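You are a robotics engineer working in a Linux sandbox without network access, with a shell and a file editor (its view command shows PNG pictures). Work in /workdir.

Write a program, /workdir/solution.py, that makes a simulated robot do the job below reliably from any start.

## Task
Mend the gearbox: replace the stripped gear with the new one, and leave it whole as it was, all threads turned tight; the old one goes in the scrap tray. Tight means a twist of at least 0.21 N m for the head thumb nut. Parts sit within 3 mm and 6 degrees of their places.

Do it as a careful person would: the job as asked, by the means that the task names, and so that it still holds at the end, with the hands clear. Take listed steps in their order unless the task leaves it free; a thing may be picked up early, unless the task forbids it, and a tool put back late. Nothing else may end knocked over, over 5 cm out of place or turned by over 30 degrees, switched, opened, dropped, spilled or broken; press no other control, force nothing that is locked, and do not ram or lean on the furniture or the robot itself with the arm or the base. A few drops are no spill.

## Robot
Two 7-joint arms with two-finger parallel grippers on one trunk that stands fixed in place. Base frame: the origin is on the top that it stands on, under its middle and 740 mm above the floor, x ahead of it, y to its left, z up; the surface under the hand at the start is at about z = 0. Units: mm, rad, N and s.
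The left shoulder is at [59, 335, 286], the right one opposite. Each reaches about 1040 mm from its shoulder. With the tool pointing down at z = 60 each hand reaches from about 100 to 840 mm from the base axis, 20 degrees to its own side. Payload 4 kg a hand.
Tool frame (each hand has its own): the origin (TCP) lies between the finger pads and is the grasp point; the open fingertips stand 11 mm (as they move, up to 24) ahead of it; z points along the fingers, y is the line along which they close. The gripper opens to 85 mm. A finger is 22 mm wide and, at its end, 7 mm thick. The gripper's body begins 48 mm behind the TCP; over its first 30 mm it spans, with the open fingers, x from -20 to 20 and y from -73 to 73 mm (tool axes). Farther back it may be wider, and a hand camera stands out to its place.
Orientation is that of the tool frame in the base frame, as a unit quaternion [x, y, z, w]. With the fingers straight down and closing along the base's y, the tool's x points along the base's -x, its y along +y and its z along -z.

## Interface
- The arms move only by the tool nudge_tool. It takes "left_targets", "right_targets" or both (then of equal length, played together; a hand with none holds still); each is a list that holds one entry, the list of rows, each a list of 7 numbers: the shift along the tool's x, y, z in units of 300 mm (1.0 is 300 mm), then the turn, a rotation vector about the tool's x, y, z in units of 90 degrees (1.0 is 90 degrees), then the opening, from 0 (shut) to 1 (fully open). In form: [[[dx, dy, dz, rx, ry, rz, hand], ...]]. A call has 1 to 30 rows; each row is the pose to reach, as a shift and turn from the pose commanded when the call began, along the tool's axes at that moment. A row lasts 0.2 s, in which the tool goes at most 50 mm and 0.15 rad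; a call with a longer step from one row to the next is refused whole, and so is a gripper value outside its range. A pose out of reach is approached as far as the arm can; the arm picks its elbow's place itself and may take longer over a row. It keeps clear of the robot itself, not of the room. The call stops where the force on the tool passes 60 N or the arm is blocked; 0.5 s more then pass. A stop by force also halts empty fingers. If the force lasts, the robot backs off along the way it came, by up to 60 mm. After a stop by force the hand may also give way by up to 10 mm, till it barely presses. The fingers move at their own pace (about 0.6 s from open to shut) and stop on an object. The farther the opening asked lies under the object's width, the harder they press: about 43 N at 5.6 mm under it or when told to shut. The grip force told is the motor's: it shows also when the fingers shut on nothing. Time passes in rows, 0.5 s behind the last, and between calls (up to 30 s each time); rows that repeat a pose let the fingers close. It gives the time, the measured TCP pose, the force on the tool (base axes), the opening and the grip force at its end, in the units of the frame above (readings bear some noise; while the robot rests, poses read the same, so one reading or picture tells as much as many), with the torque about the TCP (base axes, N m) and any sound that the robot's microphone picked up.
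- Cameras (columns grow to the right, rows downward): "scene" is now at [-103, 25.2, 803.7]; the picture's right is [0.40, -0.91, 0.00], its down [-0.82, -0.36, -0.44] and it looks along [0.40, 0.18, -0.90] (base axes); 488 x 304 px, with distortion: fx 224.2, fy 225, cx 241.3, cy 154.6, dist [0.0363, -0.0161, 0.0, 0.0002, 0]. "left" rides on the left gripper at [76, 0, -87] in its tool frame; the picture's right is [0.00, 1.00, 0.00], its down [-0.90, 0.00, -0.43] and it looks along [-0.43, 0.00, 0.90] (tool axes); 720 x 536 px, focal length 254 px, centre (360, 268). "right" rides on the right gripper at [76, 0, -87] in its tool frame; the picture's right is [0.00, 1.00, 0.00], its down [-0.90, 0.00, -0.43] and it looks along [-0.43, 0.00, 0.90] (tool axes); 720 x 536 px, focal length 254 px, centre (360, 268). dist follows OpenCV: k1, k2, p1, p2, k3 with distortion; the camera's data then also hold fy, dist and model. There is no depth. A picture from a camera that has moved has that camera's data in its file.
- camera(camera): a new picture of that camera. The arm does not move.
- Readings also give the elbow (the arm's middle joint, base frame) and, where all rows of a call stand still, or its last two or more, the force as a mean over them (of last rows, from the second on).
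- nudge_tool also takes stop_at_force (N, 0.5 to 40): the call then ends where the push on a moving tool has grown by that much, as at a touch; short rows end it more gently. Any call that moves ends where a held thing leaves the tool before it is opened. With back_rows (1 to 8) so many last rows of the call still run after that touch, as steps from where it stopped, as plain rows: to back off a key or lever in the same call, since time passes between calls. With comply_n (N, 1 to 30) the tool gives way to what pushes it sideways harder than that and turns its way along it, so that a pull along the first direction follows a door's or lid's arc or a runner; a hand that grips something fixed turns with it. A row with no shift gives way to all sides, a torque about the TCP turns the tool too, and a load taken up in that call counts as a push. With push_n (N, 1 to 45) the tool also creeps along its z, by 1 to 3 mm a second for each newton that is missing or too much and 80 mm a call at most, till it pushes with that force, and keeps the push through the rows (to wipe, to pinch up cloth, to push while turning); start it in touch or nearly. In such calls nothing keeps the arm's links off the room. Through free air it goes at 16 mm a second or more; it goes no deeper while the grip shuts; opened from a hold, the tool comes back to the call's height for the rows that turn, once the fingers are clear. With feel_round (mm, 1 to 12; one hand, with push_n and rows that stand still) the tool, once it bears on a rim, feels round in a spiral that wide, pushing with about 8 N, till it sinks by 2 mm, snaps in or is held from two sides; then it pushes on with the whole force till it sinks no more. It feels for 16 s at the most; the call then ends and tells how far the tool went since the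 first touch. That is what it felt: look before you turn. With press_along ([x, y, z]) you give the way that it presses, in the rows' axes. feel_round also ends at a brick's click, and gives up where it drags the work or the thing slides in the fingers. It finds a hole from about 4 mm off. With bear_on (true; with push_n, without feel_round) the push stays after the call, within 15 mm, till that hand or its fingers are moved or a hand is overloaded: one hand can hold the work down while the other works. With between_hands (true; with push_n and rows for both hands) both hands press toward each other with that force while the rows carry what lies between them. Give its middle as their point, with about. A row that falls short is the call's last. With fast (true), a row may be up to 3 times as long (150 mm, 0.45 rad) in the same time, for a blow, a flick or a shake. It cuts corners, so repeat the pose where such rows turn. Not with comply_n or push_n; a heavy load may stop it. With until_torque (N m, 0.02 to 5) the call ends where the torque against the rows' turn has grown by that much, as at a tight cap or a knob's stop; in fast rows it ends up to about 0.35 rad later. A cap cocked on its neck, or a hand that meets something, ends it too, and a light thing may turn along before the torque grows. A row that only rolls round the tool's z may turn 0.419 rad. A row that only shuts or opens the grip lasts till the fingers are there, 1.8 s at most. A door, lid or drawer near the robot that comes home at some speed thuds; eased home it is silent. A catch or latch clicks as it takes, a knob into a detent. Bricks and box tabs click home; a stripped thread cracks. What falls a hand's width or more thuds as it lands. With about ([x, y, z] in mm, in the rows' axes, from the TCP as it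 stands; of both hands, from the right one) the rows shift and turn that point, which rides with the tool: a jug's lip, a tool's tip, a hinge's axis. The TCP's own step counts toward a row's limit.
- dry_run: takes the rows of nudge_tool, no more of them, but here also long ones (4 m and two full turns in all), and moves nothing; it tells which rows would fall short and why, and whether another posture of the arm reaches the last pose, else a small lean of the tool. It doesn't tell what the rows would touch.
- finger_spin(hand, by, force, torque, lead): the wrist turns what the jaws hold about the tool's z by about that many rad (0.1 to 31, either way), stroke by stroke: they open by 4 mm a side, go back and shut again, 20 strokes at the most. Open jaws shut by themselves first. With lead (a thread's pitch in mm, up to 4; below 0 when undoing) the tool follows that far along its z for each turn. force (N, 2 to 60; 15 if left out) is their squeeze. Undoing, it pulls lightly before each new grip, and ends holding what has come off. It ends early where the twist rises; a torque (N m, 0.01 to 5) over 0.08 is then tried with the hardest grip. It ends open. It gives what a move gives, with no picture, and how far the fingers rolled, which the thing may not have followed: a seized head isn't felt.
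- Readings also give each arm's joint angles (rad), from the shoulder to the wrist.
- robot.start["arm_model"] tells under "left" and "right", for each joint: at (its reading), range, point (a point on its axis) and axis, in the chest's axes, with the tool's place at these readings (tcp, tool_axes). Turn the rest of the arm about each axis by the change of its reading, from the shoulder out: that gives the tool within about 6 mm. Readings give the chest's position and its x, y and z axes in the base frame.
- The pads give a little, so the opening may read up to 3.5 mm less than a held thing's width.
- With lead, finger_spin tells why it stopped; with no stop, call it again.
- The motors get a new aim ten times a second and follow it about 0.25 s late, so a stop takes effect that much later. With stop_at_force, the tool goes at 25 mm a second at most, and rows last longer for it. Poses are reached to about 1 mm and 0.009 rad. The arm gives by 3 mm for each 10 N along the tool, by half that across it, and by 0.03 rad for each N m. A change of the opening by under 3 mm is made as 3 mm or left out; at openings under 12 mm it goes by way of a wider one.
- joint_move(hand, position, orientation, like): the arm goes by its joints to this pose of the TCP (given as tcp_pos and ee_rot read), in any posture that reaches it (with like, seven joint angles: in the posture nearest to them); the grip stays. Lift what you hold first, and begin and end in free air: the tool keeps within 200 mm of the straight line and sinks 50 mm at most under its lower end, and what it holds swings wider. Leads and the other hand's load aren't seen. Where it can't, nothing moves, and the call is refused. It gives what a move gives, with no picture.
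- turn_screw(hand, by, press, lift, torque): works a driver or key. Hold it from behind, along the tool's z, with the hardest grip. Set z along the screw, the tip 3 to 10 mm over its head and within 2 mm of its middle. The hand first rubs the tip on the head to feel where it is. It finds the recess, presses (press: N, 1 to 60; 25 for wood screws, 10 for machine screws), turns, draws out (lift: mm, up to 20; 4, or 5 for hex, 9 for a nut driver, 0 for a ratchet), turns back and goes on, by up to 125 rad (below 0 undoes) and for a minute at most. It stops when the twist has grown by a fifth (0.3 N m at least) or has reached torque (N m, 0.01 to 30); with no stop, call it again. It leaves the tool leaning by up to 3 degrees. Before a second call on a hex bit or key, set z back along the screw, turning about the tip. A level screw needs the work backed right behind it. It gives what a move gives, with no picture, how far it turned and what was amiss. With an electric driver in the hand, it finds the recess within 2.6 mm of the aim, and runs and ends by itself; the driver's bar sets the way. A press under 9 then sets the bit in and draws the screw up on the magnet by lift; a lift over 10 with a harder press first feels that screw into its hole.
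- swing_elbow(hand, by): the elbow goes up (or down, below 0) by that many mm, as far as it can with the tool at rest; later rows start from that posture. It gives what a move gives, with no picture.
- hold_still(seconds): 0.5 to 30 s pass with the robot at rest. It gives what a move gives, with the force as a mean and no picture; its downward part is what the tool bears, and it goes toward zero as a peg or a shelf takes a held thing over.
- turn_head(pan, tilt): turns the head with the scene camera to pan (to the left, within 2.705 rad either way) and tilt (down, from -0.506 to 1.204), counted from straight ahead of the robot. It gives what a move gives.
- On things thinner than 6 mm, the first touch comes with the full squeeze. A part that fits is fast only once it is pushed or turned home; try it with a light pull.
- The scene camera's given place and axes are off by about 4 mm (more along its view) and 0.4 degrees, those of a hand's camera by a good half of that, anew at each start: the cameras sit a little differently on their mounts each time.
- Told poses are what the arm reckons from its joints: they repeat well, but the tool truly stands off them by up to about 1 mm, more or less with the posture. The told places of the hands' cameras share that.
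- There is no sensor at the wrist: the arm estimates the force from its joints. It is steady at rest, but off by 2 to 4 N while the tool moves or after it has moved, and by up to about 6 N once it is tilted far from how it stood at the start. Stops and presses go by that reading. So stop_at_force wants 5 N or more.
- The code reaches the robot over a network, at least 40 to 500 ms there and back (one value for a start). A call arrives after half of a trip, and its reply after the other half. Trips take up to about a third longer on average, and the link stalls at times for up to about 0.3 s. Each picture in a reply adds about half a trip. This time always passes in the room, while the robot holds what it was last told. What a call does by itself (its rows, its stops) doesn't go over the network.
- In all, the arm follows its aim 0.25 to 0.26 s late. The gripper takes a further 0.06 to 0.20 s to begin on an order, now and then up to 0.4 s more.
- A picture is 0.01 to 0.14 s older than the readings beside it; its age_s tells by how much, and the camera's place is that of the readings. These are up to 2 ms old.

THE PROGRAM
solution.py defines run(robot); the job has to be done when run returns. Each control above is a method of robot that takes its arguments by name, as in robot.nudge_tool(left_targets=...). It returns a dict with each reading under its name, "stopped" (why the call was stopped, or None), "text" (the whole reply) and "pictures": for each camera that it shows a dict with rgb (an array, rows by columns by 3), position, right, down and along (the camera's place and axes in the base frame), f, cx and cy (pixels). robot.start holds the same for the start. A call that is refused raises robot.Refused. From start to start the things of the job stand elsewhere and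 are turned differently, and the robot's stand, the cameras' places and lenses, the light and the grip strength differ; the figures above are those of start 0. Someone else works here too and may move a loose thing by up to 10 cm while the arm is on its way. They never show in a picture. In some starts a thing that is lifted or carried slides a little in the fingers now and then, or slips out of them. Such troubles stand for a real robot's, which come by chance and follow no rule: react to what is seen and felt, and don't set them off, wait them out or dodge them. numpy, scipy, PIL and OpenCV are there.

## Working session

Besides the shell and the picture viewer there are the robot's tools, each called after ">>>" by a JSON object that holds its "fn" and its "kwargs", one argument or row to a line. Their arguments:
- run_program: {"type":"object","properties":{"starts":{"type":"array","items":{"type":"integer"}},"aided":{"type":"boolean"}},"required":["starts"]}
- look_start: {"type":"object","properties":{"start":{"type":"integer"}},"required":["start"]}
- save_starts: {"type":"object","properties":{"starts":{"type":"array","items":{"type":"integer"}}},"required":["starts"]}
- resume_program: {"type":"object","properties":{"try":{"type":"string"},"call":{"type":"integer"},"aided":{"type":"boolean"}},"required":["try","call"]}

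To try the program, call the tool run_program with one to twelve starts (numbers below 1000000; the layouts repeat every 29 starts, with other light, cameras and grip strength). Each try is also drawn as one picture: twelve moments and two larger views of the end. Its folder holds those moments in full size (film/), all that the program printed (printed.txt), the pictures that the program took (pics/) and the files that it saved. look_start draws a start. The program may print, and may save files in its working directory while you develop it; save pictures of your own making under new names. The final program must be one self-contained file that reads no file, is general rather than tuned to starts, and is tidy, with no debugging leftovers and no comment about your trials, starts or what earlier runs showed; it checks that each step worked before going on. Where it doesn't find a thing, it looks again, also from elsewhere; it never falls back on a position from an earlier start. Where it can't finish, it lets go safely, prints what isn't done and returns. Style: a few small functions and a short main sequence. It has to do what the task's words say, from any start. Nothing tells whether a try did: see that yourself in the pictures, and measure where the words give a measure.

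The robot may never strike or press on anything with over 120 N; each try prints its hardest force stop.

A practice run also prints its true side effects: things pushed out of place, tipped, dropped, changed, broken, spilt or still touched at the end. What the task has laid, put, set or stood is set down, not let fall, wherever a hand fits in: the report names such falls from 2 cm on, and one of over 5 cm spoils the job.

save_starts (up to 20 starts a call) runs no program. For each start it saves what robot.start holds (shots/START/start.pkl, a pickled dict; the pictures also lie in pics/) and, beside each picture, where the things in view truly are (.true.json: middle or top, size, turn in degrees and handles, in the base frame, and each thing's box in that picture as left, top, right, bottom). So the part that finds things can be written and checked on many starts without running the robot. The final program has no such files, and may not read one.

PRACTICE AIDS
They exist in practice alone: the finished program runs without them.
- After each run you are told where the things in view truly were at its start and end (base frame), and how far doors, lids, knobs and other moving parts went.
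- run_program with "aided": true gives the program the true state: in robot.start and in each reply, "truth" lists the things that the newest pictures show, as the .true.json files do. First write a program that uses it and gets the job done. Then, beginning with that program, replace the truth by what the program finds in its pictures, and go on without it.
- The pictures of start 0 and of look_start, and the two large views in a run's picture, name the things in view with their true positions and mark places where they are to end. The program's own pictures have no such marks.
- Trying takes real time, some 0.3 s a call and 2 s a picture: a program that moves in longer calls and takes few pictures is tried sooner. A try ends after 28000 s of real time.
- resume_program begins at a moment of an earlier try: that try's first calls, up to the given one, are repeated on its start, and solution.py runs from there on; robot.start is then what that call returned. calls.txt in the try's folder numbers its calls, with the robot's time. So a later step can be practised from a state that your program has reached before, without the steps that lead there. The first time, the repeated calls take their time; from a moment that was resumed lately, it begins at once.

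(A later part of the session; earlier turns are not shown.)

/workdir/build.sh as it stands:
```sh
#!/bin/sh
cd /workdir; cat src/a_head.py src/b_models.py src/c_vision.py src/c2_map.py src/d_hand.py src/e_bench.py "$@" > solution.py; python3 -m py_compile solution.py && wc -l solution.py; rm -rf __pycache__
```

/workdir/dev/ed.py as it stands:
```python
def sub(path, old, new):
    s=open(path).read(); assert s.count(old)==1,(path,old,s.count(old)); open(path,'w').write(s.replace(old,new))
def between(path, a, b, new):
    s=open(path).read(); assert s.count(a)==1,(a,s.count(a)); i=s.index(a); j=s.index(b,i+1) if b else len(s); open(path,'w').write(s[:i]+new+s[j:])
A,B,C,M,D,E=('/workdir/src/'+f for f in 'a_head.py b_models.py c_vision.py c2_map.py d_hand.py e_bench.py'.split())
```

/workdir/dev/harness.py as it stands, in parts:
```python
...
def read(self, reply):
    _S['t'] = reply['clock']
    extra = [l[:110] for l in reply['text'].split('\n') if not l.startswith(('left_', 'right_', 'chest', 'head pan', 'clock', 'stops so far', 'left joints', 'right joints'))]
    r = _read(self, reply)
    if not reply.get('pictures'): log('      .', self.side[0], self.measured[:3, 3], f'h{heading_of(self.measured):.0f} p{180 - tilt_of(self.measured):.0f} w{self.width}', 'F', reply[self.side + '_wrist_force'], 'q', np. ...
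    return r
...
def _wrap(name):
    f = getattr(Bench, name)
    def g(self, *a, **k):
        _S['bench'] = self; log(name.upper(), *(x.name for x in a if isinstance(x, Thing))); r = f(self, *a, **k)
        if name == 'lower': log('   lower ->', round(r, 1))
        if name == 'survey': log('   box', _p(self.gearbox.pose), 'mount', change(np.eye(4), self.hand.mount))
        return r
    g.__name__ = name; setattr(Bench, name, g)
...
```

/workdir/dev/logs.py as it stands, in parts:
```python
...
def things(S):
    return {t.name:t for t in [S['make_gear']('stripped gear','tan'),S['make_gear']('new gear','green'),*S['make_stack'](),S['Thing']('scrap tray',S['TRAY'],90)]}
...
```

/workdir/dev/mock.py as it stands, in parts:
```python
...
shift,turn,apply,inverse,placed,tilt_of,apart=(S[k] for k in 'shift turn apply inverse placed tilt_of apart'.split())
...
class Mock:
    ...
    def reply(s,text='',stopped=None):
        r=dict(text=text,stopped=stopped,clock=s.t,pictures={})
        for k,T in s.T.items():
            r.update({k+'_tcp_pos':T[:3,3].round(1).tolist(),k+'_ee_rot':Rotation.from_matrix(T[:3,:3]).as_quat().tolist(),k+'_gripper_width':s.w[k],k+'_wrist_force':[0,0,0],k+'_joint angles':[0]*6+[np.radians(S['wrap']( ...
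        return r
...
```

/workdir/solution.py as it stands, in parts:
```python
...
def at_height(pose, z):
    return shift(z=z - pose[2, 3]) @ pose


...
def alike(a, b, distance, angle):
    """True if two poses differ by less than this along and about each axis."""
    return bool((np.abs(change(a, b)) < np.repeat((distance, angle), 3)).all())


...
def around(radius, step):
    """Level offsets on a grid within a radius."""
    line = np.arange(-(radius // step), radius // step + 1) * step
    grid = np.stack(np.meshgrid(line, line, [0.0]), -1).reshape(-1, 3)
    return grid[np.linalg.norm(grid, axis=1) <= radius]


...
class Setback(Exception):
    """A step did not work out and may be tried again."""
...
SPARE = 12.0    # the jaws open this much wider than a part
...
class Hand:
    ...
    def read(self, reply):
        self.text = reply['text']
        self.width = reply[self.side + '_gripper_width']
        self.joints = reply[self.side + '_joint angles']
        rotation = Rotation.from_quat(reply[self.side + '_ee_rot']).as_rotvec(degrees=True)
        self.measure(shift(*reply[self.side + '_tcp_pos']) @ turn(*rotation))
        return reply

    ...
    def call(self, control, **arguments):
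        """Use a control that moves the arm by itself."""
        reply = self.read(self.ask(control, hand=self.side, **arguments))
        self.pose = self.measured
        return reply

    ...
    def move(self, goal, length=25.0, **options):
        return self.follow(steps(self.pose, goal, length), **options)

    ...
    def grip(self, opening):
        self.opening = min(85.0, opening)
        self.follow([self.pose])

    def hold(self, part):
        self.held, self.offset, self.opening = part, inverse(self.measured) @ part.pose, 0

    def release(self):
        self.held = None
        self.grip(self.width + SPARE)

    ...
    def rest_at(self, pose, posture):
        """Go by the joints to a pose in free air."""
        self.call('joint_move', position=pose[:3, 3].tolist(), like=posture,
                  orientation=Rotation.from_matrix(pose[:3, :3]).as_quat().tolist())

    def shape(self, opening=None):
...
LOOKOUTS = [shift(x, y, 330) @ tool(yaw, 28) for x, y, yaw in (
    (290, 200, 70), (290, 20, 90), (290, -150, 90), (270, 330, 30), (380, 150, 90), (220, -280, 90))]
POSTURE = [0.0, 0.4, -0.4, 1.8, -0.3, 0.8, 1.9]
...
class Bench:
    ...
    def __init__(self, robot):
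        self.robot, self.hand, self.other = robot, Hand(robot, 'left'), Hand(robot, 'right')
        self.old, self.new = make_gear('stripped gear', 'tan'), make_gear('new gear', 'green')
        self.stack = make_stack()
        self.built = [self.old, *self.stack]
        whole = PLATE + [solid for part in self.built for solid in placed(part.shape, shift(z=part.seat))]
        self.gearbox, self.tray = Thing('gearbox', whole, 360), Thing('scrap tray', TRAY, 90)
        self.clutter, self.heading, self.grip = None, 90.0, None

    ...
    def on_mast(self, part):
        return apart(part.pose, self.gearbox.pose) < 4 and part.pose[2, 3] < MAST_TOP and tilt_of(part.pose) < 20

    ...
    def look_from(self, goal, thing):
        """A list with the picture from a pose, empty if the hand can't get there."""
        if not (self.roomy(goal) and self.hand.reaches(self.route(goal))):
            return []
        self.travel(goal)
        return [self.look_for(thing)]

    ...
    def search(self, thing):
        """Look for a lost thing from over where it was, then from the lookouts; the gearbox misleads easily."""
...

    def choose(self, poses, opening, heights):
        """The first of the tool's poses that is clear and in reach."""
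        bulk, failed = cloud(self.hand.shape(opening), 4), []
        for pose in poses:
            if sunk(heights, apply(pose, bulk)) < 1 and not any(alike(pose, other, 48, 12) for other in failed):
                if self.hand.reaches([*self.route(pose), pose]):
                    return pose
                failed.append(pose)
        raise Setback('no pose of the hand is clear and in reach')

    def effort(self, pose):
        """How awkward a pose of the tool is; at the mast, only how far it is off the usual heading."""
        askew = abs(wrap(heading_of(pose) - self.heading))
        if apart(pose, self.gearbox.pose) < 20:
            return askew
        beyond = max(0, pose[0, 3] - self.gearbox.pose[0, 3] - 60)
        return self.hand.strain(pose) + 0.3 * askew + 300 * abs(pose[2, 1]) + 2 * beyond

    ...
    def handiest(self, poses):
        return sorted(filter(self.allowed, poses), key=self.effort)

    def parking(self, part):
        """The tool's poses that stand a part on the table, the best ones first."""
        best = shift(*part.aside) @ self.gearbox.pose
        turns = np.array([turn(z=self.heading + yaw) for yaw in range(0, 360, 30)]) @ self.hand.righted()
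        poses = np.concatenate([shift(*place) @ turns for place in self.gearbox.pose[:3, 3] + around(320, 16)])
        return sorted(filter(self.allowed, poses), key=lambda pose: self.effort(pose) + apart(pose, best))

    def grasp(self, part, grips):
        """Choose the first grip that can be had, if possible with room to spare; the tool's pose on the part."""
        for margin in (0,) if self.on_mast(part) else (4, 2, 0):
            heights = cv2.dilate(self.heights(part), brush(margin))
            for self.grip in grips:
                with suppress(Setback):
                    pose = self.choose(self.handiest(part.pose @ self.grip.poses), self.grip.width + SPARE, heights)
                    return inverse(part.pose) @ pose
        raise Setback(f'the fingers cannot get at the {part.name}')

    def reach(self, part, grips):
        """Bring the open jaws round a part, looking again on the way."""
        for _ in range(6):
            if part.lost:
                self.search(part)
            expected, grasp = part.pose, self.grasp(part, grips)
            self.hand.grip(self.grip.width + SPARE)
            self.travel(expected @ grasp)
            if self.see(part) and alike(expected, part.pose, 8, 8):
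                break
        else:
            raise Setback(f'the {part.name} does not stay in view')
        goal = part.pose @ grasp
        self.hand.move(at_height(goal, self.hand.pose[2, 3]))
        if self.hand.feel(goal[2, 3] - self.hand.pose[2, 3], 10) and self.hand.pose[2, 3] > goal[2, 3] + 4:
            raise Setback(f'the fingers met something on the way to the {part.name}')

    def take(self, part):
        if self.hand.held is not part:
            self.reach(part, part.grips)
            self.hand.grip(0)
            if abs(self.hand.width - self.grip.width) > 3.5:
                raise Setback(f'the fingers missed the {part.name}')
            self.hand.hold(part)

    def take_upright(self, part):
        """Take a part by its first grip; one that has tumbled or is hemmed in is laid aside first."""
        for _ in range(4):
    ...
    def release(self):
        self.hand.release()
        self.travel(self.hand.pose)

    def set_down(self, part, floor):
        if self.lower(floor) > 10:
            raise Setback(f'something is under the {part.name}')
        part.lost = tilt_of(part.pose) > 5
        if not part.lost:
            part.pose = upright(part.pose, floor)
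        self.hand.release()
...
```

```bash
cd /workdir && python3 - <<'E'
exec(open('/workdir/dev/ed.py').read())
sub(D,'''        self.joints = reply[self.side + '_joint angles']
''','''        self.joints, self.elbow = reply[self.side + '_joint angles'], reply[self.side + '_elbow']
''')
sub(D,'''        self.call('joint_move', position=pose[:3, 3].tolist(), like=posture,
                  orientation=Rotation.from_matrix(pose[:3, :3]).as_quat().tolist())
''','''        orientation = Rotation.from_matrix(pose[:3, :3]).as_quat().tolist()
        for _ in range(5):
            try:
                return self.call('joint_move', position=pose[:3, 3].tolist(), orientation=orientation, like=posture)
            except Setback:
                self.call('swing_elbow', by=60)
        raise Setback(f'the {self.side} arm finds no way to its rest')

    def cramped(self):
        """True if the wrist has flipped over or the elbow hangs so low that it may meet things."""
        return self.elbow[2] < 380 or (abs(self.joints[4]) > math.pi / 2 and self.joints[5] < 0)
''')
sub(E,'''        self.hand.release()
        with suppress(Setback):
            self.hand.move(at_height(self.hand.pose, max(300, self.hand.pose[2, 3])))
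            self.hand.move(LOOKOUTS[0])
        if self.hand.pose[2, 3] < 200:
            raise Setback('the hand does not come clear')
        self.hand.grip(85)
        self.hand.rest_at(LOOKOUTS[0], POSTURE)
''','''        self.hand.release()
        self.withdraw()
''')
sub(E,'''    def choose(self, poses, opening, heights):''','''    def withdraw(self):
        """Lift the empty hand clear and give the arm its usual posture."""
        with suppress(Setback):
            self.hand.move(at_height(self.hand.pose, max(300, self.hand.pose[2, 3])))
            self.hand.move(LOOKOUTS[0])
        if self.hand.pose[2, 3] < 200:
            raise Setback('the hand does not come clear')
        self.hand.grip(85)
        self.hand.rest_at(LOOKOUTS[0], POSTURE)

    def relax(self):
        if self.hand.cramped() and not self.hand.held:
            self.withdraw()

    def choose(self, poses, opening, heights):''')
sub(E,'''empty if the hand can't get there."""
''','''empty if the hand can't get there."""
        self.relax()
''')
sub(E,'''                self.search(part)
            expected, grasp = part.pose''','''                self.search(part)
            self.relax()
            expected, grasp = part.pose''')
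# remember what failed
sub(E,"self.clutter, self.heading, self.grip = None, 90.0, None","self.clutter, self.heading, self.grip, self.tried = None, 90.0, None, []")
sub(E,'''                with suppress(Setback):
                    pose = self.choose(self.handiest(part.pose @ self.grip.poses), self.grip.width + SPARE, heights)
                    return inverse(part.pose) @ pose
''','''                poses = [pose for pose in self.handiest(part.pose @ self.grip.poses)
                         if not any(alike(pose, other, 5, 20) for other in self.tried)]
                with suppress(Setback):
                    return inverse(part.pose) @ self.choose(poses, self.grip.width + SPARE, heights)
''')
sub(E,'''        """Choose the first grip that can be had, if possible with room to spare; the tool's pose on the part."""''',
 '''        """Choose the first grip that has not failed yet, if possible with room to spare; the tool's pose on the part."""''')
sub(E,'''        goal = part.pose @ grasp
''','''        goal = part.pose @ grasp
        if not self.on_mast(part):
            self.tried.append(goal)
''')
sub(E,'''            self.hand.hold(part)

    def take_upright''','''            self.hand.hold(part)
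            self.tried.clear()

    def take_upright''')
sub(E,'''        best = shift(*part.aside) @ self.gearbox.pose
''','''        ideal, places = shift(*part.aside) @ self.gearbox.pose, self.gearbox.pose[:3, 3] + around(320, 16)
        places = places[np.linalg.norm(places[:, :2] - self.hand.shoulder, axis=1) < 690]
''')
sub(E,"for place in self.gearbox.pose[:3, 3] + around(320, 16)])","for place in places])")
sub(E,"self.effort(pose) + apart(pose, best))","self.effort(pose) + apart(pose, ideal))")
sub(E,"Choose the first grip that has not failed yet, if possible with room to spare; the tool's pose on the part.","Choose a grip that has not failed yet, if possible with room to spare; the tool's pose on the part.")
E
sed -i "s/k+'_wrist_force':\[0,0,0\],/k+'_wrist_force':[0,0,0],k+'_elbow':[0,0,600],/" dev/mock.py
./build.sh; awk 'length>120' solution.py; OMP_NUM_THREADS=1 timeout 400 python3 dev/mock.py "[drop('rotor head',1)]" 2>&1 | tail -4 | cut -c1-400
cat >> dev/harness.py <<'E'
_wrap('withdraw')
E
./build.sh dev/harness.py dev/inject.py
```

```text
1261 solution.py
MOCK: slip rotor head
Setback: the rotor head slipped out of the fingers
The gearbox is mended.
t 337 [('stripp', [-50.0, 372.0, -28.0, 0.0, 0.0, -45.0]), ('bearin', [-0.0, -0.0, 0.0, 0.0, 0.0, 0.0]), ('shaft ', [-0.0, -0.0, 0.0, 0.0, 0.0, -0.0]), ('swash ', [-0.0, -0.0, 0.0, 0.0, 0.0, -0.0]), ('rotor ', [0.0, -0.0, 0.0, 0.0, 0.0, -0.0]), ('thumb ', [-0.0, -0.0, -12.0, 0.0, 0.0, 30.0]), ('new ge', [-0.0, -0.0, 0.0, -0.0, -0.0, -165.0])]
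1372 solution.py
```

```bash
cd /workdir && wc -l solution.py && ls runs | tail -5 && cat build.sh && cat dev/inject.py
```

```text
1372 solution.py
046_start149
046_start150
046_start151
046_start152
046_start153
#!/bin/sh
cd /workdir; cat src/a_head.py src/b_models.py src/c_vision.py src/c2_map.py src/d_hand.py src/e_bench.py "$@" > solution.py; python3 -m py_compile solution.py && wc -l solution.py; rm -rf __pycache__

# ---- fault injection: lets the part go in a few of the carries
_follow = Hand.follow
N_DROPS = 3
def follow(self, path, **options):
    if 'rng' not in _S:
        _S['rng'] = np.random.default_rng(int(abs(sum(self.robot.start['left_tcp_pos'])) * 10) + int(self.robot.start['pictures']['left']['rgb'].sum()) % 1000)
        _S['plan'] = set(_S['rng'].choice(12, N_DROPS, replace=False).tolist()); _S['carry'] = -1
    if self.held and self.opening == 0 and not options and len(path) > 8 and sys._getframe(1).f_code.co_name == 'travel':
        _S['carry'] += 1
        if _S['carry'] in _S['plan']:
            moving = [k for k in range(1, len(path) - 1) if np.abs(change(path[k - 1], path[k])[:3]).max() > 2]
            k = int(_S['rng'].choice(moving)); part = self.held; w = self.width
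            first = max(0, k - 6)
            if first: _follow(self, path[:first])
            rows = self.rows(path[first:k + 2]); r = rows['left_targets'][0]
            for row in r[k - 1 - first:]: row[6] = min(1, (w + 12) / 85)
            self.read(self.robot.nudge_tool(**rows)); self.pose = self.measured
            at = (path[k] @ self.offset)[:3, 3]
            self.robot.hold_still(seconds=2)
            out = None
            for cam in ('scene', 'left', 'right'):
                self.robot.camera(camera=cam)
                out = out or next((t for t in _S['truth'] if t['name'].endswith(part.name) and 'centre' in t), None)
            print('DROP', part.name, 'from', at - _S['bench'].gearbox.pose[:3, 3], '->', out and (np.array(out['centre']) - _S['bench'].gearbox.pose[:3, 3], out['tilt']))
            self.width = w
            _follow(self, [self.pose])
            return _follow(self, path[k + 2:] or [self.pose])
    return _follow(self, path, **options)
Hand.follow = follow
```

```bash
cd /workdir && cat src/d_hand.py
```

```text
# ---------------------------------------------------------------- hand

class Setback(Exception):
    """A step did not work out and may be tried again."""


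def heading_of(pose):
    return wrap(yaw_of(pose) + 180)


def wrist_of(pose):
    return pose[:3, 3] - 310 * pose[:3, 2]


def straightened(pose, share):
    """The tool swung about the wrist by a share of its lean."""
    wrist = shift(*wrist_of(pose))
    return wrist @ turn(*share * np.degrees(np.cross(pose[:3, 2], (0, 0, -1)))) @ inverse(wrist) @ pose


def jaws(opening):
    """Fingers and palm in the tool's frame."""
    tip, solids = tip_ahead(opening), [box('black', 19, 64, -80, -50)]
    for side in (1, -1):
        solids += [box('black', 11, 3.8, tip - 38, tip, shift(y=side * (opening / 2 + 3.6))),
                   box('black', 14, 14, -60, tip - 33, shift(y=side * (opening / 2 + 15)))]
    return solids


SPARE = 12.0    # the jaws open this much wider than a part
WRIST = [disc('black', 62, -300, -120), disc('black', 45, -120, -85), box('black', 30, 22, -115, -75, shift(68))]


def steps(start, goal, length):
    """Poses along the straight way from start to goal, each short enough for a row."""
    way = change(start, goal)
    count = max(1, math.ceil(np.linalg.norm(way[:3]) / length), math.ceil(np.linalg.norm(way[3:]) / 8))
    return [nudged(start, way * k / count) for k in range(1, count + 1)]


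class Hand:
    """One arm; pose is where it is told to be, measured where it reads."""

    def __init__(self, robot, side):
        self.robot, self.side = robot, side
        self.held = self.offset = None
        self.read(robot.start)
        self.pose, self.opening = self.measured, 85.0
        self.camera = inverse(self.measured) @ camera_pose(robot.start['pictures'][side])
        self.mount = np.eye(4)
        self.shoulder = np.array(robot.start['arm_model'][side]['point'][1][:2])

    def read(self, reply):
        self.text = reply['text']
        self.width = reply[self.side + '_gripper_width']
        self.joints, self.elbow = reply[self.side + '_joint angles'], reply[self.side + '_elbow']
        rotation = Rotation.from_quat(reply[self.side + '_ee_rot']).as_rotvec(degrees=True)
        self.measure(shift(*reply[self.side + '_tcp_pos']) @ turn(*rotation))
        return reply

    def measure(self, pose):
        self.measured = pose
        if self.held:
            self.held.pose = pose @ self.offset

    def look(self):
        picture = self.robot.camera(camera=self.side)['pictures'][self.side]
        self.measure(camera_pose(picture) @ inverse(self.camera))
        return View(picture, self.mount, placed(jaws(self.width), self.measured))

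    def ask(self, control, **arguments):
        try:
            return getattr(self.robot, control)(**arguments)
        except self.robot.Refused as refusal:
            raise Setback(f'{control} was refused: {refusal}')

    def call(self, control, **arguments):
        """Use a control that moves the arm by itself."""
        reply = self.read(self.ask(control, hand=self.side, **arguments))
        self.pose = self.measured
        return reply

    def spin(self, until, **how):
        """Turn a nut stroke by stroke until the reply tells of the end; the turns made, or None."""
        turns = 0.0
        for _ in range(8):
            turns += abs(self.call('finger_spin', **how)['fingers rolled']) / math.tau
            if until in self.text:
                return turns
            if turns > THREAD_TURNS + 2:
                break
        return None

    def rows(self, path):
        """The poses as nudge_tool takes them; turns go on past a half turn without a jump."""
        rows, before = [], np.zeros(3)
        for move in inverse(self.pose) @ np.array(path):
            rotation = rotvec(move)
            if np.linalg.norm(rotation - before) > 180:
                rotation *= 1 - 360 / np.linalg.norm(rotation)
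            rows.append([*move[:3, 3] / 300, *rotation / 90, self.opening / 85])
            before = rotation
        return {self.side + '_targets': [np.array(rows).tolist()]}

    def follow(self, path, **options):
        """Play the poses as rows; True if a touch ended the way."""
        for first in range(0, len(path), 22):
            part, width = path[first:first + 22], self.width
            reply = self.read(self.ask('nudge_tool', **self.rows(part), **options))
            if self.held and self.opening == 0 and self.width < width - 4:
                self.held.lost, name, self.held = True, self.held.name, None
                self.pose = self.measured if reply['stopped'] else part[-1]
                raise Setback(f'the {name} slipped out of the fingers')
            if 'changed by as much' in self.text:
                way = part[-1][:3, 3] - self.pose[:3, 3]
                self.pose = shift(*way * (way @ (self.measured - self.pose)[:3, 3]) / (way @ way)) @ self.pose
                return True
            if reply['stopped'] or 'out of reach' in self.text:
                self.pose = self.measured
                raise Setback(reply['stopped'] or 'a pose was out of reach')
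            self.pose = nudged(part[-1], 0.25 * change(part[-1], self.measured))
        return False

    def move(self, goal, length=25.0, **options):
        return self.follow(steps(self.pose, goal, length), **options)

    def feel(self, rise, force):
        """Go straight up or down until the force has grown by so much; True at a touch."""
        return self.move(shift(z=rise) @ self.pose, 4.0, stop_at_force=force)

    def grip(self, opening):
        self.opening = min(85.0, opening)
        self.follow([self.pose])

    def hold(self, part):
        self.held, self.offset, self.opening = part, inverse(self.measured) @ part.pose, 0

    def release(self):
        self.held = None
        self.grip(self.width + SPARE)

    def bottom(self):
        """The height of the lowest point of the hand and its load."""
        return span(self.shape(), self.measured)[0]

    def righted(self):
        """The tool's pose at heading 0 that stands the load on the origin, as upright as the hand can lean."""
        grasp, shape = inverse(self.offset), self.shape(self.width + SPARE)
        axis = np.cross(grasp[:3, 2], (0, 0, -1))
        for lean in range(60, 0, -5):
            pose = turn(*axis * max(0, 180 - tilt_of(grasp) - lean) / (np.linalg.norm(axis) + 1e-9)) @ grasp
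            if span(shape, pose)[0] > span(self.held.shape, pose @ self.offset)[0] - 4:
                break
        return shift(z=-span(shape, pose)[0]) @ turn(z=-heading_of(pose)) @ pose

    def stance(self, pose):
        """Bearing and distance of the wrist from the shoulder, and the heading counted from that bearing."""
        x, y = wrist_of(pose)[:2] - self.shoulder
        bearing = math.degrees(math.atan2(y, x))
        return np.array([bearing, math.hypot(x, y), 171 + wrap(heading_of(pose) - bearing - 171)])

    def strain(self, pose):
        """How near a pose brings the elbow and the last joint to their ends, and the wrist to the trunk."""
        _, distance, roll = self.stance(pose)
        return (max(0, 400 - distance, 10 * (distance - 680)) + 4 * max(0, 30 - roll, roll - 290)
                + 6 * max(0, 150 - wrist_of(pose)[0]))

    def way(self, goal):
        """Poses from here to a goal; the wrist keeps off the shoulder and rolls within its range.

        In a wide turn the tool leans less, so that it does not swing out.
        """
        def frame(bearing, distance, roll):
            return shift(*self.shoulder) @ turn(z=bearing) @ shift(distance) @ turn(z=roll)

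        start, end = self.stance(self.pose), self.stance(goal)
        roll = 171 - math.degrees(self.joints[4] + self.joints[6])
        start[2] = roll + wrap(start[2] - roll)
        first, last = inverse(frame(*start)) @ self.pose, inverse(frame(*end)) @ goal
        count = max(len(steps(self.pose, goal, 20)), math.ceil(abs(end[2] - start[2]) / 8))
        shares = np.linspace(0, 1, count + 1)
        stances = start + np.outer(shares, end - start)
        stances[:, 1] = 1 / ((1 - shares) / start[1] + shares / end[1])
        swing = 1 - math.cos(math.radians(min(180, abs((end - start) @ (1, 0, 1)))) / 2)
        poses = [frame(*stance) @ nudged(first, share * change(first, last)) for share, stance in zip(shares, stances)]
        return list(map(straightened, poses, swing * np.sin(math.pi * shares)))

    def reaches(self, path):
        return 'short' not in self.ask('dry_run', **self.rows(path[::-1 - len(path) // 29][::-1]))['text']

    def rest_at(self, pose, posture):
        """Go by the joints to a pose in free air."""
        orientation = Rotation.from_matrix(pose[:3, :3]).as_quat().tolist()
        for _ in range(5):
            try:
                return self.call('joint_move', position=pose[:3, 3].tolist(), orientation=orientation, like=posture)
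            except Setback:
                self.call('swing_elbow', by=60)
        raise Setback(f'the {self.side} arm finds no way to its rest')

    def cramped(self):
        """True if the wrist has flipped over or the elbow hangs so low that it may meet things."""
        return self.elbow[2] < 380 or (abs(self.joints[4]) > math.pi / 2 and self.joints[5] < 0)

    def shape(self, opening=None):
        """The hand and its load in the tool's frame."""
        return jaws(opening or self.width) + WRIST + (placed(self.held.shape, self.offset) if self.held else [])
```

```bash
cd /workdir && cat src/e_bench.py
```

```text
# ---------------------------------------------------------------- bench

LOOKOUTS = [shift(x, y, 330) @ tool(yaw, 28) for x, y, yaw in (
    (290, 200, 70), (290, 20, 90), (290, -150, 90), (270, 330, 30), (380, 150, 90), (220, -280, 90))]
POSTURE = [0.0, 0.4, -0.4, 1.8, -0.3, 0.8, 1.9]
PARKED = shift(330, -480, 430) @ tool(0), [-0.9, 0.2, -0.3, 1.4, 0.0, 1.5, 2.0]
PROBES = [np.array([x, y, 0, 0, 0, yaw]) for x, y, yaw in (
    (0, 0, 0), (0, 0, 0), (1.2, 0, 0.8), (-1.2, 0, -0.8), (0, 1.2, 1.6), (0, -1.2, -1.6),
    (1.6, 1.6, 0.4), (-1.6, -1.6, -0.4), (1.6, -1.6, 2.4), (-1.6, 1.6, -2.4))]
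GLIMPSED, SEEN, SURE = 0.3, 0.55, 0.78


class Bench:
    """What is known about the table, and the moves of the working hand over it."""

    def __init__(self, robot):
        self.robot, self.hand, self.other = robot, Hand(robot, 'left'), Hand(robot, 'right')
        self.old, self.new = make_gear('stripped gear', 'tan'), make_gear('new gear', 'green')
        self.stack = make_stack()
        self.built = [self.old, *self.stack]
        whole = PLATE + [solid for part in self.built for solid in placed(part.shape, shift(z=part.seat))]
        self.gearbox, self.tray = Thing('gearbox', whole, 360), Thing('scrap tray', TRAY, 90)
        self.clutter, self.heading, self.grip, self.tried = None, 90.0, None, []

    # Seeing

    def survey(self):
        """Find the gearbox, the new gear and the tray, and map what else stands about."""
        self.other.rest_at(*PARKED)
        self.hand.rest_at(LOOKOUTS[0], POSTURE)
        scores, views = dict.fromkeys((self.gearbox, self.new, self.tray), SEEN), []
        for lookout in LOOKOUTS:
            self.hand.move(lookout)
            views.append(self.hand.look())
            for thing in scores:
                poses = [shift(*lookout[:2, 3]) @ turn(z=yaw) for yaw in all_yaws(thing.period)]
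                _, pose = scan(views[-1:], thing.shape, poses, around(300, 5), 5)
                score, pose = track(views[-1], thing.shape, pose, thing.period, around(20, 1.3))
                if score > scores[thing]:
                    scores[thing], thing.pose, thing.lost = score, pose, False
            if len(views) >= 3 and not any(thing.lost for thing in scores):
                break
        else:
            raise Setback('not found: ' + ', '.join(thing.name for thing in scores if thing.lost))
        views += self.calibrate()
        feet = [(0, 0), *(self.robot.start['arm_model'][side]['point'][0][:2] for side in ('left', 'right'))]
        bases = [disc('steel', 64, 0, 60, shift(*foot)) for foot in feet]
        known = [solid for thing in scores for solid in placed(thing.shape, thing.pose)]
        self.clutter = np.maximum(clutter_heights(views, known), relief(bases))

    def calibrate(self):
        """Measure the mast from several sides, and with it how the camera sits on the hand."""
        box, views = self.gearbox, []
        self.hand.mount, self.heading = np.eye(4), 90 + wrap(yaw_of(box.pose) - 90, 180)
        for yaw, pitch in ((self.heading, 30), (0, 0), (110, 0), (215, 0)):
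            self.hand.move(shift(*box.pose[:2, 3], 195) @ tool(yaw, pitch))
            views.append(self.hand.look())
            if pitch:
                _, box.pose = best(*(track(views[0], box.shape, box.pose @ turn(z=half), 360) for half in (0, 180)))
        box.pose, self.hand.mount = refine(views, box.shape, box.pose, (5, 5, 5, 0, 0, 3), (2, 2, 3, 0.3, 0.3, 0.3))
        if min(match(view, box.shape, box.pose) for view in views) < 0.45:
            raise Setback('the gearbox does not show clearly')
        box.pose, self.heading = at_height(box.pose, 0), 90 + wrap(yaw_of(box.pose) - 90, 180)
        for part in self.built:
            part.pose, part.lost = box.pose @ shift(z=part.seat), False
        return views

    def on_mast(self, part):
        return apart(part.pose, self.gearbox.pose) < 4 and part.pose[2, 3] < MAST_TOP and tilt_of(part.pose) < 20

    def by_gearbox(self, pose):
        return apart(pose, self.gearbox.pose) < 105

    def assembly(self):
        """The solids of the gearbox as it now stands."""
        parts = [part for part in (self.new, *self.built) if not part.lost and self.on_mast(part)]
        return placed(FRAME, self.gearbox.pose) + [solid for part in parts for solid in placed(part.shape, part.pose)]

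    def heights(self, but=None):
        """The height of all that is known, but for one thing and what the hand holds."""
        solids = placed(FRAME, self.gearbox.pose)
        for thing in (self.tray, self.new, *self.built):
            if not thing.lost and thing not in (but, self.hand.held):
                solids += placed(TRAY_WALLS if thing is self.tray else thing.shape, thing.pose)
        return np.maximum(self.clutter, relief(solids))

    def spot(self, view, thing, lying, radius):
        """Where within a radius a thing that lies like this fits the picture best."""
        places = lying[:3, 3] + around(radius, 4)
        places = places[lookup(self.clutter, cells(places)) < 30]
        if thing.lost:
            places[:, 2] -= span(thing.shape, lying)[0]
        if thing.lost and thing.seat:
            places[:, 2] += lookup(self.heights(), cells(places))
        places = places[np.linalg.norm(places[:, :2] - self.gearbox.pose[:2, 3], axis=1) > 20]
        period = thing.period if abs(lying[2, 2]) > 0.7 else 360
        poses = [nudged(lying, [0, 0, 0, 0, 0, yaw]) for yaw in all_yaws(period)]
        _, pose = scan([view], thing.shape, poses, places - lying[:3, 3], 4)
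        return track(view, thing.shape, pose, period)

    def spot_on_mast(self, view, part):
        """How far down the mast a part is, and how it is turned."""
        shape, top = part.shape, part.seat + span(part.shape)[1]
        if top < MAST_TOP:
            shape = [solid for solid in shape if solid[0] != 'hole']
            view.hide(placed([disc('steel', 5, top, MAST_TOP)], self.gearbox.pose))
        pose = shift(*self.gearbox.pose[:2, 3], part.pose[2, 3]) @ turn(z=yaw_of(part.pose))
        if part.lost:
            poses = [at_height(pose, z) @ turn(z=yaw) for yaw in all_yaws(part.period)
                     for z in (part.seat, PIN_TOP, MAST_SHOULDER, MAST_TOP) if z >= part.seat]
            _, pose = scan([view], shape, poses, around(0, 1), 3, exposed=0.4)
        score, pose = track(view, shape, pose, part.period, around(0, 1), lift=4, exposed=0.4)
        pose[:3, 3] = *self.gearbox.pose[:2, 3], part.seat if abs(pose[2, 3] - part.seat) < part.play else pose[2, 3]
        return score, pose

    def look_for(self, thing):
        """A new picture in which those loose parts are masked that could pass for the thing."""
        view, (*parts, nut) = self.hand.look(), (self.new, *self.built)
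        for double in {self.old: [self.new], nut: parts}.get(thing, ()):
            if not double.lost and not self.on_mast(double):
                view.hide(placed(double.shape, double.pose))
        return view

    def see(self, thing):
        """Measure a thing anew, which may have been moved; it counts as lost if it does not show."""
        view = self.look_for(thing)
        if self.on_mast(thing):
            score, pose = self.spot_on_mast(view, thing)
        else:
            view.hide([] if self.by_gearbox(thing.pose) else self.assembly())
            score, pose = track(view, thing.shape, thing.pose, thing.period)
            score, pose = best((score + 0.05, pose), self.spot(view, thing, thing.pose, 115))
        thing.lost = score < SEEN
        if not thing.lost:
            thing.pose = pose
        return not thing.lost

    def roomy(self, pose):
        """True where the hand can stand without hovering over things of unknown height."""
        return self.allowed(pose) and sunk(self.clutter, apply(pose, cloud(self.hand.shape(), 20))) < -10

    def look_from(self, goal, thing):
        """A list with the picture from a pose, empty if the hand can't get there."""
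        self.relax()
        if not (self.roomy(goal) and self.hand.reaches(self.route(goal))):
            return []
        self.travel(goal)
        return [self.look_for(thing)]

    def study(self, part, place):
        """Measure from three sides how a part lies at about a place."""
        sides = np.array([shift(x, y) @ tool(0, 30) for x, y in ((20, 80), (100, 0), (20, -80))])
        rounds = [shift(*place, 90) @ turn(z=yaw) @ sides for yaw in ALL_ROUND]
        goals = min(rounds, key=lambda goals: sum(self.effort(goal) if self.roomy(goal) else 1000 for goal in goals))
        views = [view for goal in goals for view in self.look_from(goal, part)]
        score, pose = locate(views, part, place) if len(views) > 1 else (0, part.pose)
        return score, upright(pose, 0) if tilt_of(pose) < 10 and pose[2, 3] < 4 else pose

    def glimpse(self, view, thing, radius):
        """Where a thing that may have tumbled fits the picture best."""
        ways = TUMBLES if thing.seat else TUMBLES[:1]
        found = [self.spot(view, thing, upright(thing.pose, 0) @ way, radius) for way in ways]
        return max(found, key=lambda finding: finding[0] - tilt_of(finding[1]) / 1000)

    def sight(self, view, part, radius):
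        """Where a part is, on the mast or else by a closer look; one that shows against the table goes first."""
        (score, pose), on_mast = self.glimpse(view, part, radius), self.spot_on_mast(view, part)
        if on_mast[0] > max(SEEN, 0.85 * score):
            return SURE, on_mast[1]
        view.hide(self.assembly())
        score, pose = best((0.7 * score, pose), self.glimpse(view, part, radius))
        middle = pose @ shift(z=span(part.shape)[1] / 2)
        return self.study(part, middle[:2, 3]) if score > GLIMPSED else (score, pose)

    def search(self, thing):
        """Look for a lost thing from over where it was, then from the lookouts; the gearbox misleads easily."""
        above = [(shift(*thing.pose[:2, 3], 220) @ tool(yaw, 30), 200) for yaw in (self.heading, 0)]
        doubts = []
        for lookout, radius in above + [(pose, 500) for pose in LOOKOUTS]:
            for view in self.look_from(lookout, thing):
                view.hide([disc('steel', 15, 0, 15, shift(*pose[:2, 3])) for score, pose in doubts if score > GLIMPSED])
                score, pose = (self.sight if thing.seat else self.glimpse)(view, thing, radius)
                if score >= (SURE if self.by_gearbox(pose) else SEEN):
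                    thing.pose, thing.lost = pose, False
                    return
                doubts.append((score, pose))
        score, pose = best((0, None), *doubts)
        if score < SEEN:
            raise Setback(f'the {thing.name} is not to be seen')
        thing.pose, thing.lost = pose, False

    def find(self, thing):
        if thing.lost or not self.see(thing):
            self.search(thing)

    # Moving

    def route(self, goal):
        """The way to the goal, or to as low over it as is clear; a load is carried no higher than need be."""
        hand, heights = self.hand, np.maximum(cv2.dilate(self.heights(), brush(12)), 32) + 8
        way, bulk = hand.way(goal), cloud(hand.shape())
        floors = [pose[2, 3] + sunk(heights, apply(pose, bulk)) for pose in way]
        needs = maximum_filter1d(floors, 3)
        ahead = np.maximum.accumulate(needs[::-1])[::-1]
        behind, direct = np.maximum.accumulate(needs), np.array(way)[:, 2, 3]
        levels = np.minimum(ahead, behind) if hand.held else np.maximum(ahead, direct)
        first, *middle, last = map(at_height, way, levels)
        corners = [hand.pose, first, first, *middle, last, last, at_height(goal, max(floors[-1], goal[2, 3]))]
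        return [pose for leg in zip(corners, corners[1:]) for pose in steps(*leg, 25)]

    def travel(self, goal):
        self.hand.follow(self.route(goal))

    def withdraw(self):
        """Lift the empty hand clear and give the arm its usual posture."""
        with suppress(Setback):
            self.hand.move(at_height(self.hand.pose, max(300, self.hand.pose[2, 3])))
            self.hand.move(LOOKOUTS[0])
        if self.hand.pose[2, 3] < 200:
            raise Setback('the hand does not come clear')
        self.hand.grip(85)
        self.hand.rest_at(LOOKOUTS[0], POSTURE)

    def relax(self):
        if self.hand.cramped() and not self.hand.held:
            self.withdraw()

    def choose(self, poses, opening, heights):
        """The first of the tool's poses that is clear and in reach."""
        bulk, failed = cloud(self.hand.shape(opening), 4), []
        for pose in poses:
            if sunk(heights, apply(pose, bulk)) < 1 and not any(alike(pose, other, 48, 12) for other in failed):
                if self.hand.reaches([*self.route(pose), pose]):
                    return pose
                failed.append(pose)
        raise Setback('no pose of the hand is clear and in reach')

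    def effort(self, pose):
        """How awkward a pose of the tool is; at the mast, only how far it is off the usual heading."""
        askew = abs(wrap(heading_of(pose) - self.heading))
        if apart(pose, self.gearbox.pose) < 20:
            return askew
        beyond = max(0, pose[0, 3] - self.gearbox.pose[0, 3] - 60)
        return self.hand.strain(pose) + 0.3 * askew + 300 * abs(pose[2, 1]) + 2 * beyond

    def allowed(self, pose):
        """True where the tool points down, the arm is at ease and the wrist keeps off what stands behind."""
        beyond = wrist_of(pose)[0] - self.gearbox.pose[0, 3]
        return tilt_of(pose) > 115 and self.hand.strain(pose) < 250 and beyond < 185

    def handiest(self, poses):
        return sorted(filter(self.allowed, poses), key=self.effort)

    def parking(self, part):
        """The tool's poses that stand a part on the table, the best ones first."""
        ideal, places = shift(*part.aside) @ self.gearbox.pose, self.gearbox.pose[:3, 3] + around(320, 16)
        places = places[np.linalg.norm(places[:, :2] - self.hand.shoulder, axis=1) < 690]
        turns = np.array([turn(z=self.heading + yaw) for yaw in range(0, 360, 30)]) @ self.hand.righted()
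        poses = np.concatenate([shift(*place) @ turns for place in places])
        return sorted(filter(self.allowed, poses), key=lambda pose: self.effort(pose) + apart(pose, ideal))

    def grasp(self, part, grips):
        """Choose a grip that has not failed yet, if possible with room to spare; the tool's pose on the part."""
        for margin in (0,) if self.on_mast(part) else (4, 2, 0):
            heights = cv2.dilate(self.heights(part), brush(margin))
            for self.grip in grips:
                poses = [pose for pose in self.handiest(part.pose @ self.grip.poses)
                         if not any(alike(pose, other, 5, 20) for other in self.tried)]
                with suppress(Setback):
                    return inverse(part.pose) @ self.choose(poses, self.grip.width + SPARE, heights)
        raise Setback(f'the fingers cannot get at the {part.name}')

    def reach(self, part, grips):
        """Bring the open jaws round a part, looking again on the way."""
        for _ in range(6):
            if part.lost:
                self.search(part)
            self.relax()
            expected, grasp = part.pose, self.grasp(part, grips)
            self.hand.grip(self.grip.width + SPARE)
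            self.travel(expected @ grasp)
            if self.see(part) and alike(expected, part.pose, 8, 8):
                break
        else:
            raise Setback(f'the {part.name} does not stay in view')
        goal = part.pose @ grasp
        if not self.on_mast(part):
            self.tried.append(goal)
        self.hand.move(at_height(goal, self.hand.pose[2, 3]))
        if self.hand.feel(goal[2, 3] - self.hand.pose[2, 3], 10) and self.hand.pose[2, 3] > goal[2, 3] + 4:
            raise Setback(f'the fingers met something on the way to the {part.name}')

    def take(self, part):
        if self.hand.held is not part:
            self.reach(part, part.grips)
            self.hand.grip(0)
            if abs(self.hand.width - self.grip.width) > 3.5:
                raise Setback(f'the fingers missed the {part.name}')
            self.hand.hold(part)
            self.tried.clear()

    def take_upright(self, part):
        """Take a part by its first grip; one that has tumbled or is hemmed in is laid aside first."""
        for _ in range(4):
            self.take(part)
            if self.grip is part.grips[0] and tilt_of(part.pose) < 3:
                return
            self.lay_aside(part)
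        raise Setback(f'the {part.name} does not come to stand upright')

    def lift_off(self, part):
        if self.on_mast(part) and self.hand.feel(MAST_TOP + 8 - part.pose[2, 3], 15):
            raise Setback(f'the {part.name} sticks on the mast')

    def lower(self, floor, force=6):
        """Let the load down until it touches; how far above the floor it then is."""
        self.hand.feel(floor - 6 - self.hand.bottom(), force)
        return self.hand.bottom() - floor

    def release(self):
        self.hand.release()
        self.travel(self.hand.pose)

    def set_down(self, part, floor):
        if self.lower(floor) > 10:
            raise Setback(f'something is under the {part.name}')
        part.lost = tilt_of(part.pose) > 5
        if not part.lost:
            part.pose = upright(part.pose, floor)
        self.hand.release()
        self.hand.move(self.hand.pose @ shift(z=-20))
        self.travel(self.hand.pose)
        self.find(part)

    # Steps of the job

    def twist(self, nut, until, **how):
        """Turn the nut with the fingers straight down; the turns made, or None if the end does not come."""
        self.reach(nut, nut.grips[1:2])
        return self.hand.spin(until, **how)

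    def unscrew(self, nut):
        if self.twist(nut, 'come off', by=-25, force=30, lead=-1.0) is None:
            raise Setback('the nut does not come off')
        nut.pose = self.hand.measured @ inverse(self.grip.poses[0])
        self.hand.hold(nut)

    def lay_aside(self, part):
        """Put a part on a free patch of the table beside the gearbox, as upright as the hand can turn it."""
        self.take(part)
        self.lift_off(part)
        obstacles = cv2.dilate(self.heights(), brush(30))
        self.travel(self.choose(self.parking(part), self.hand.width + SPARE, obstacles))
        self.set_down(part, 0)

    def in_tray(self, gear):
        return np.abs((inverse(self.tray.pose) @ gear.pose)[:3, 3]).max() < 25

    def scrap(self, gear):
        self.take_upright(gear)
        self.lift_off(gear)
        for _ in range(5):
            if self.tray.lost:
                self.search(self.tray)
            expected = self.tray.pose
            turns = np.array([turn(z=self.heading + yaw) for yaw in ALL_ROUND]) @ self.hand.righted()
            poses = self.handiest(shift(*expected[:2, 3], TRAY_FLOOR) @ turns)
            self.travel(self.choose(poses, self.hand.width + SPARE, self.heights()))
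            if self.see(self.tray) and apart(expected, self.tray.pose) < 6:
                break
        self.set_down(gear, TRAY_FLOOR)
        if not (self.see(self.tray) and self.in_tray(gear)):
            raise Setback('the stripped gear is not in the tray')

    def over_seat(self, part):
        """The tool's pose that has the held part over its seat at its present height, turned as it was if it can."""
        askew = wrap(yaw_of(self.gearbox.pose) + heading_of(inverse(self.hand.offset)) - self.heading)
        if part.period and abs(askew) > 80:
            askew = wrap(askew, part.period)
        heading = self.heading + askew * bool(part.period)
        return shift(*self.gearbox.pose[:2, 3], self.hand.bottom()) @ turn(z=heading) @ self.hand.righted()

    def slide_on(self, part):
        """Let the held part down the mast, a little to the side where it catches; how far over its seat it ends."""
        if not self.on_mast(part):
            self.travel(self.over_seat(part))
        for probe in PROBES:
            if part.pose[2, 3] > MAST_TOP - 15:
                score, pose = track(self.hand.look(), part.shape, part.pose, part.period, lift=1, exposed=0.3)
                if score > SEEN:
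                    part.pose = pose
                    self.hand.hold(part)
            self.hand.move(nudged(self.hand.pose, change(self.hand.measured, self.over_seat(part)) + probe))
            gap = self.lower(part.seat, 8)
            if gap < min(5, (MAST_TOP - part.seat) / 2):
                return gap
            self.hand.feel(4, 15)
        raise Setback(f'the {part.name} does not go down to its seat')

    def seated(self, part):
        error = change(self.gearbox.pose @ shift(z=part.seat), part.pose)
        return self.on_mast(part) and abs(error[2]) < 5 and (not part.period or abs(wrap(error[5], part.period)) < 2.5)

    def fit(self, part):
        for _ in range(4):
            self.take_upright(part)
            if self.slide_on(part) < -3 and part.seat == THREAD_START:
                self.lay_aside(part)
                part.pose = overturned(part.shape, part.pose)
                raise Setback('the nut slides over its thread, so it is upside down')
            self.release()
            self.find(part)
            if self.seated(part):
                return
        raise Setback(f'the {part.name} does not sit right')

    def screw_on(self, nut):
        if self.on_mast(nut):
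            self.unscrew(nut)
            self.lay_aside(nut)
        nut.seat = THREAD_START
        self.fit(nut)
        tighten = dict(force=20, lead=1.0, torque=0.35)
        turns = self.twist(nut, 'rose to the torque', by=25, **tighten)
        if turns is None or abs(turns - THREAD_TURNS) > 1.3:
            raise Setback('the nut does not get tight at the end of its thread')
        for _ in range(3):          # a jolt can end the turning short of the torque
            self.hand.call('finger_spin', by=0.5, **tighten)
        self.release()

    def let_go(self):
        """Stand down what the hand holds, open it and lift it clear."""
        part = self.hand.held
        if part:
            try:
                self.lay_aside(part)
            except Setback:
                if self.hand.held:
                    self.lower(0)
                part.lost = True
        self.hand.release()
        self.withdraw()

    def make_room(self, part):
        """Move the loose parts that lie close to one that gives trouble."""
        self.search(part)
        for other in (self.new, *self.stack):
            if other is not part and not (other.lost or self.on_mast(other)) and apart(other.pose, part.pose) < 90:
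                self.lay_aside(other)

    def attempt(self, step, *things):
        """Do a step of the job, starting it anew after a setback; True once it has worked."""
        for retry in range(6):
            try:
                if retry:
                    self.let_go()
                if retry == 2 and things:
                    self.make_room(*things)
                step(*things)
                return True
            except Setback as setback:
                print('Setback:', setback)
                for thing in things:
                    thing.lost = thing is not self.hand.held
        return False


def run(robot):
    bench = Bench(robot)
    *stack, nut = bench.stack
    plan = [(bench.survey,), (bench.unscrew, nut),
            *((bench.lay_aside, part) for part in (nut, *reversed(stack))),
            (bench.scrap, bench.old),
            *((bench.fit, part) for part in (bench.new, *stack)),
            (bench.screw_on, nut)]
    while plan and bench.attempt(*plan[0]):
        plan.pop(0)
    with suppress(Setback):
        bench.let_go()
    for step, *things in plan:
        print('Not done:', step.__name__.replace('_', ' '), *(thing.name for thing in things))
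    if not plan:
        print('The gearbox is mended.')
```

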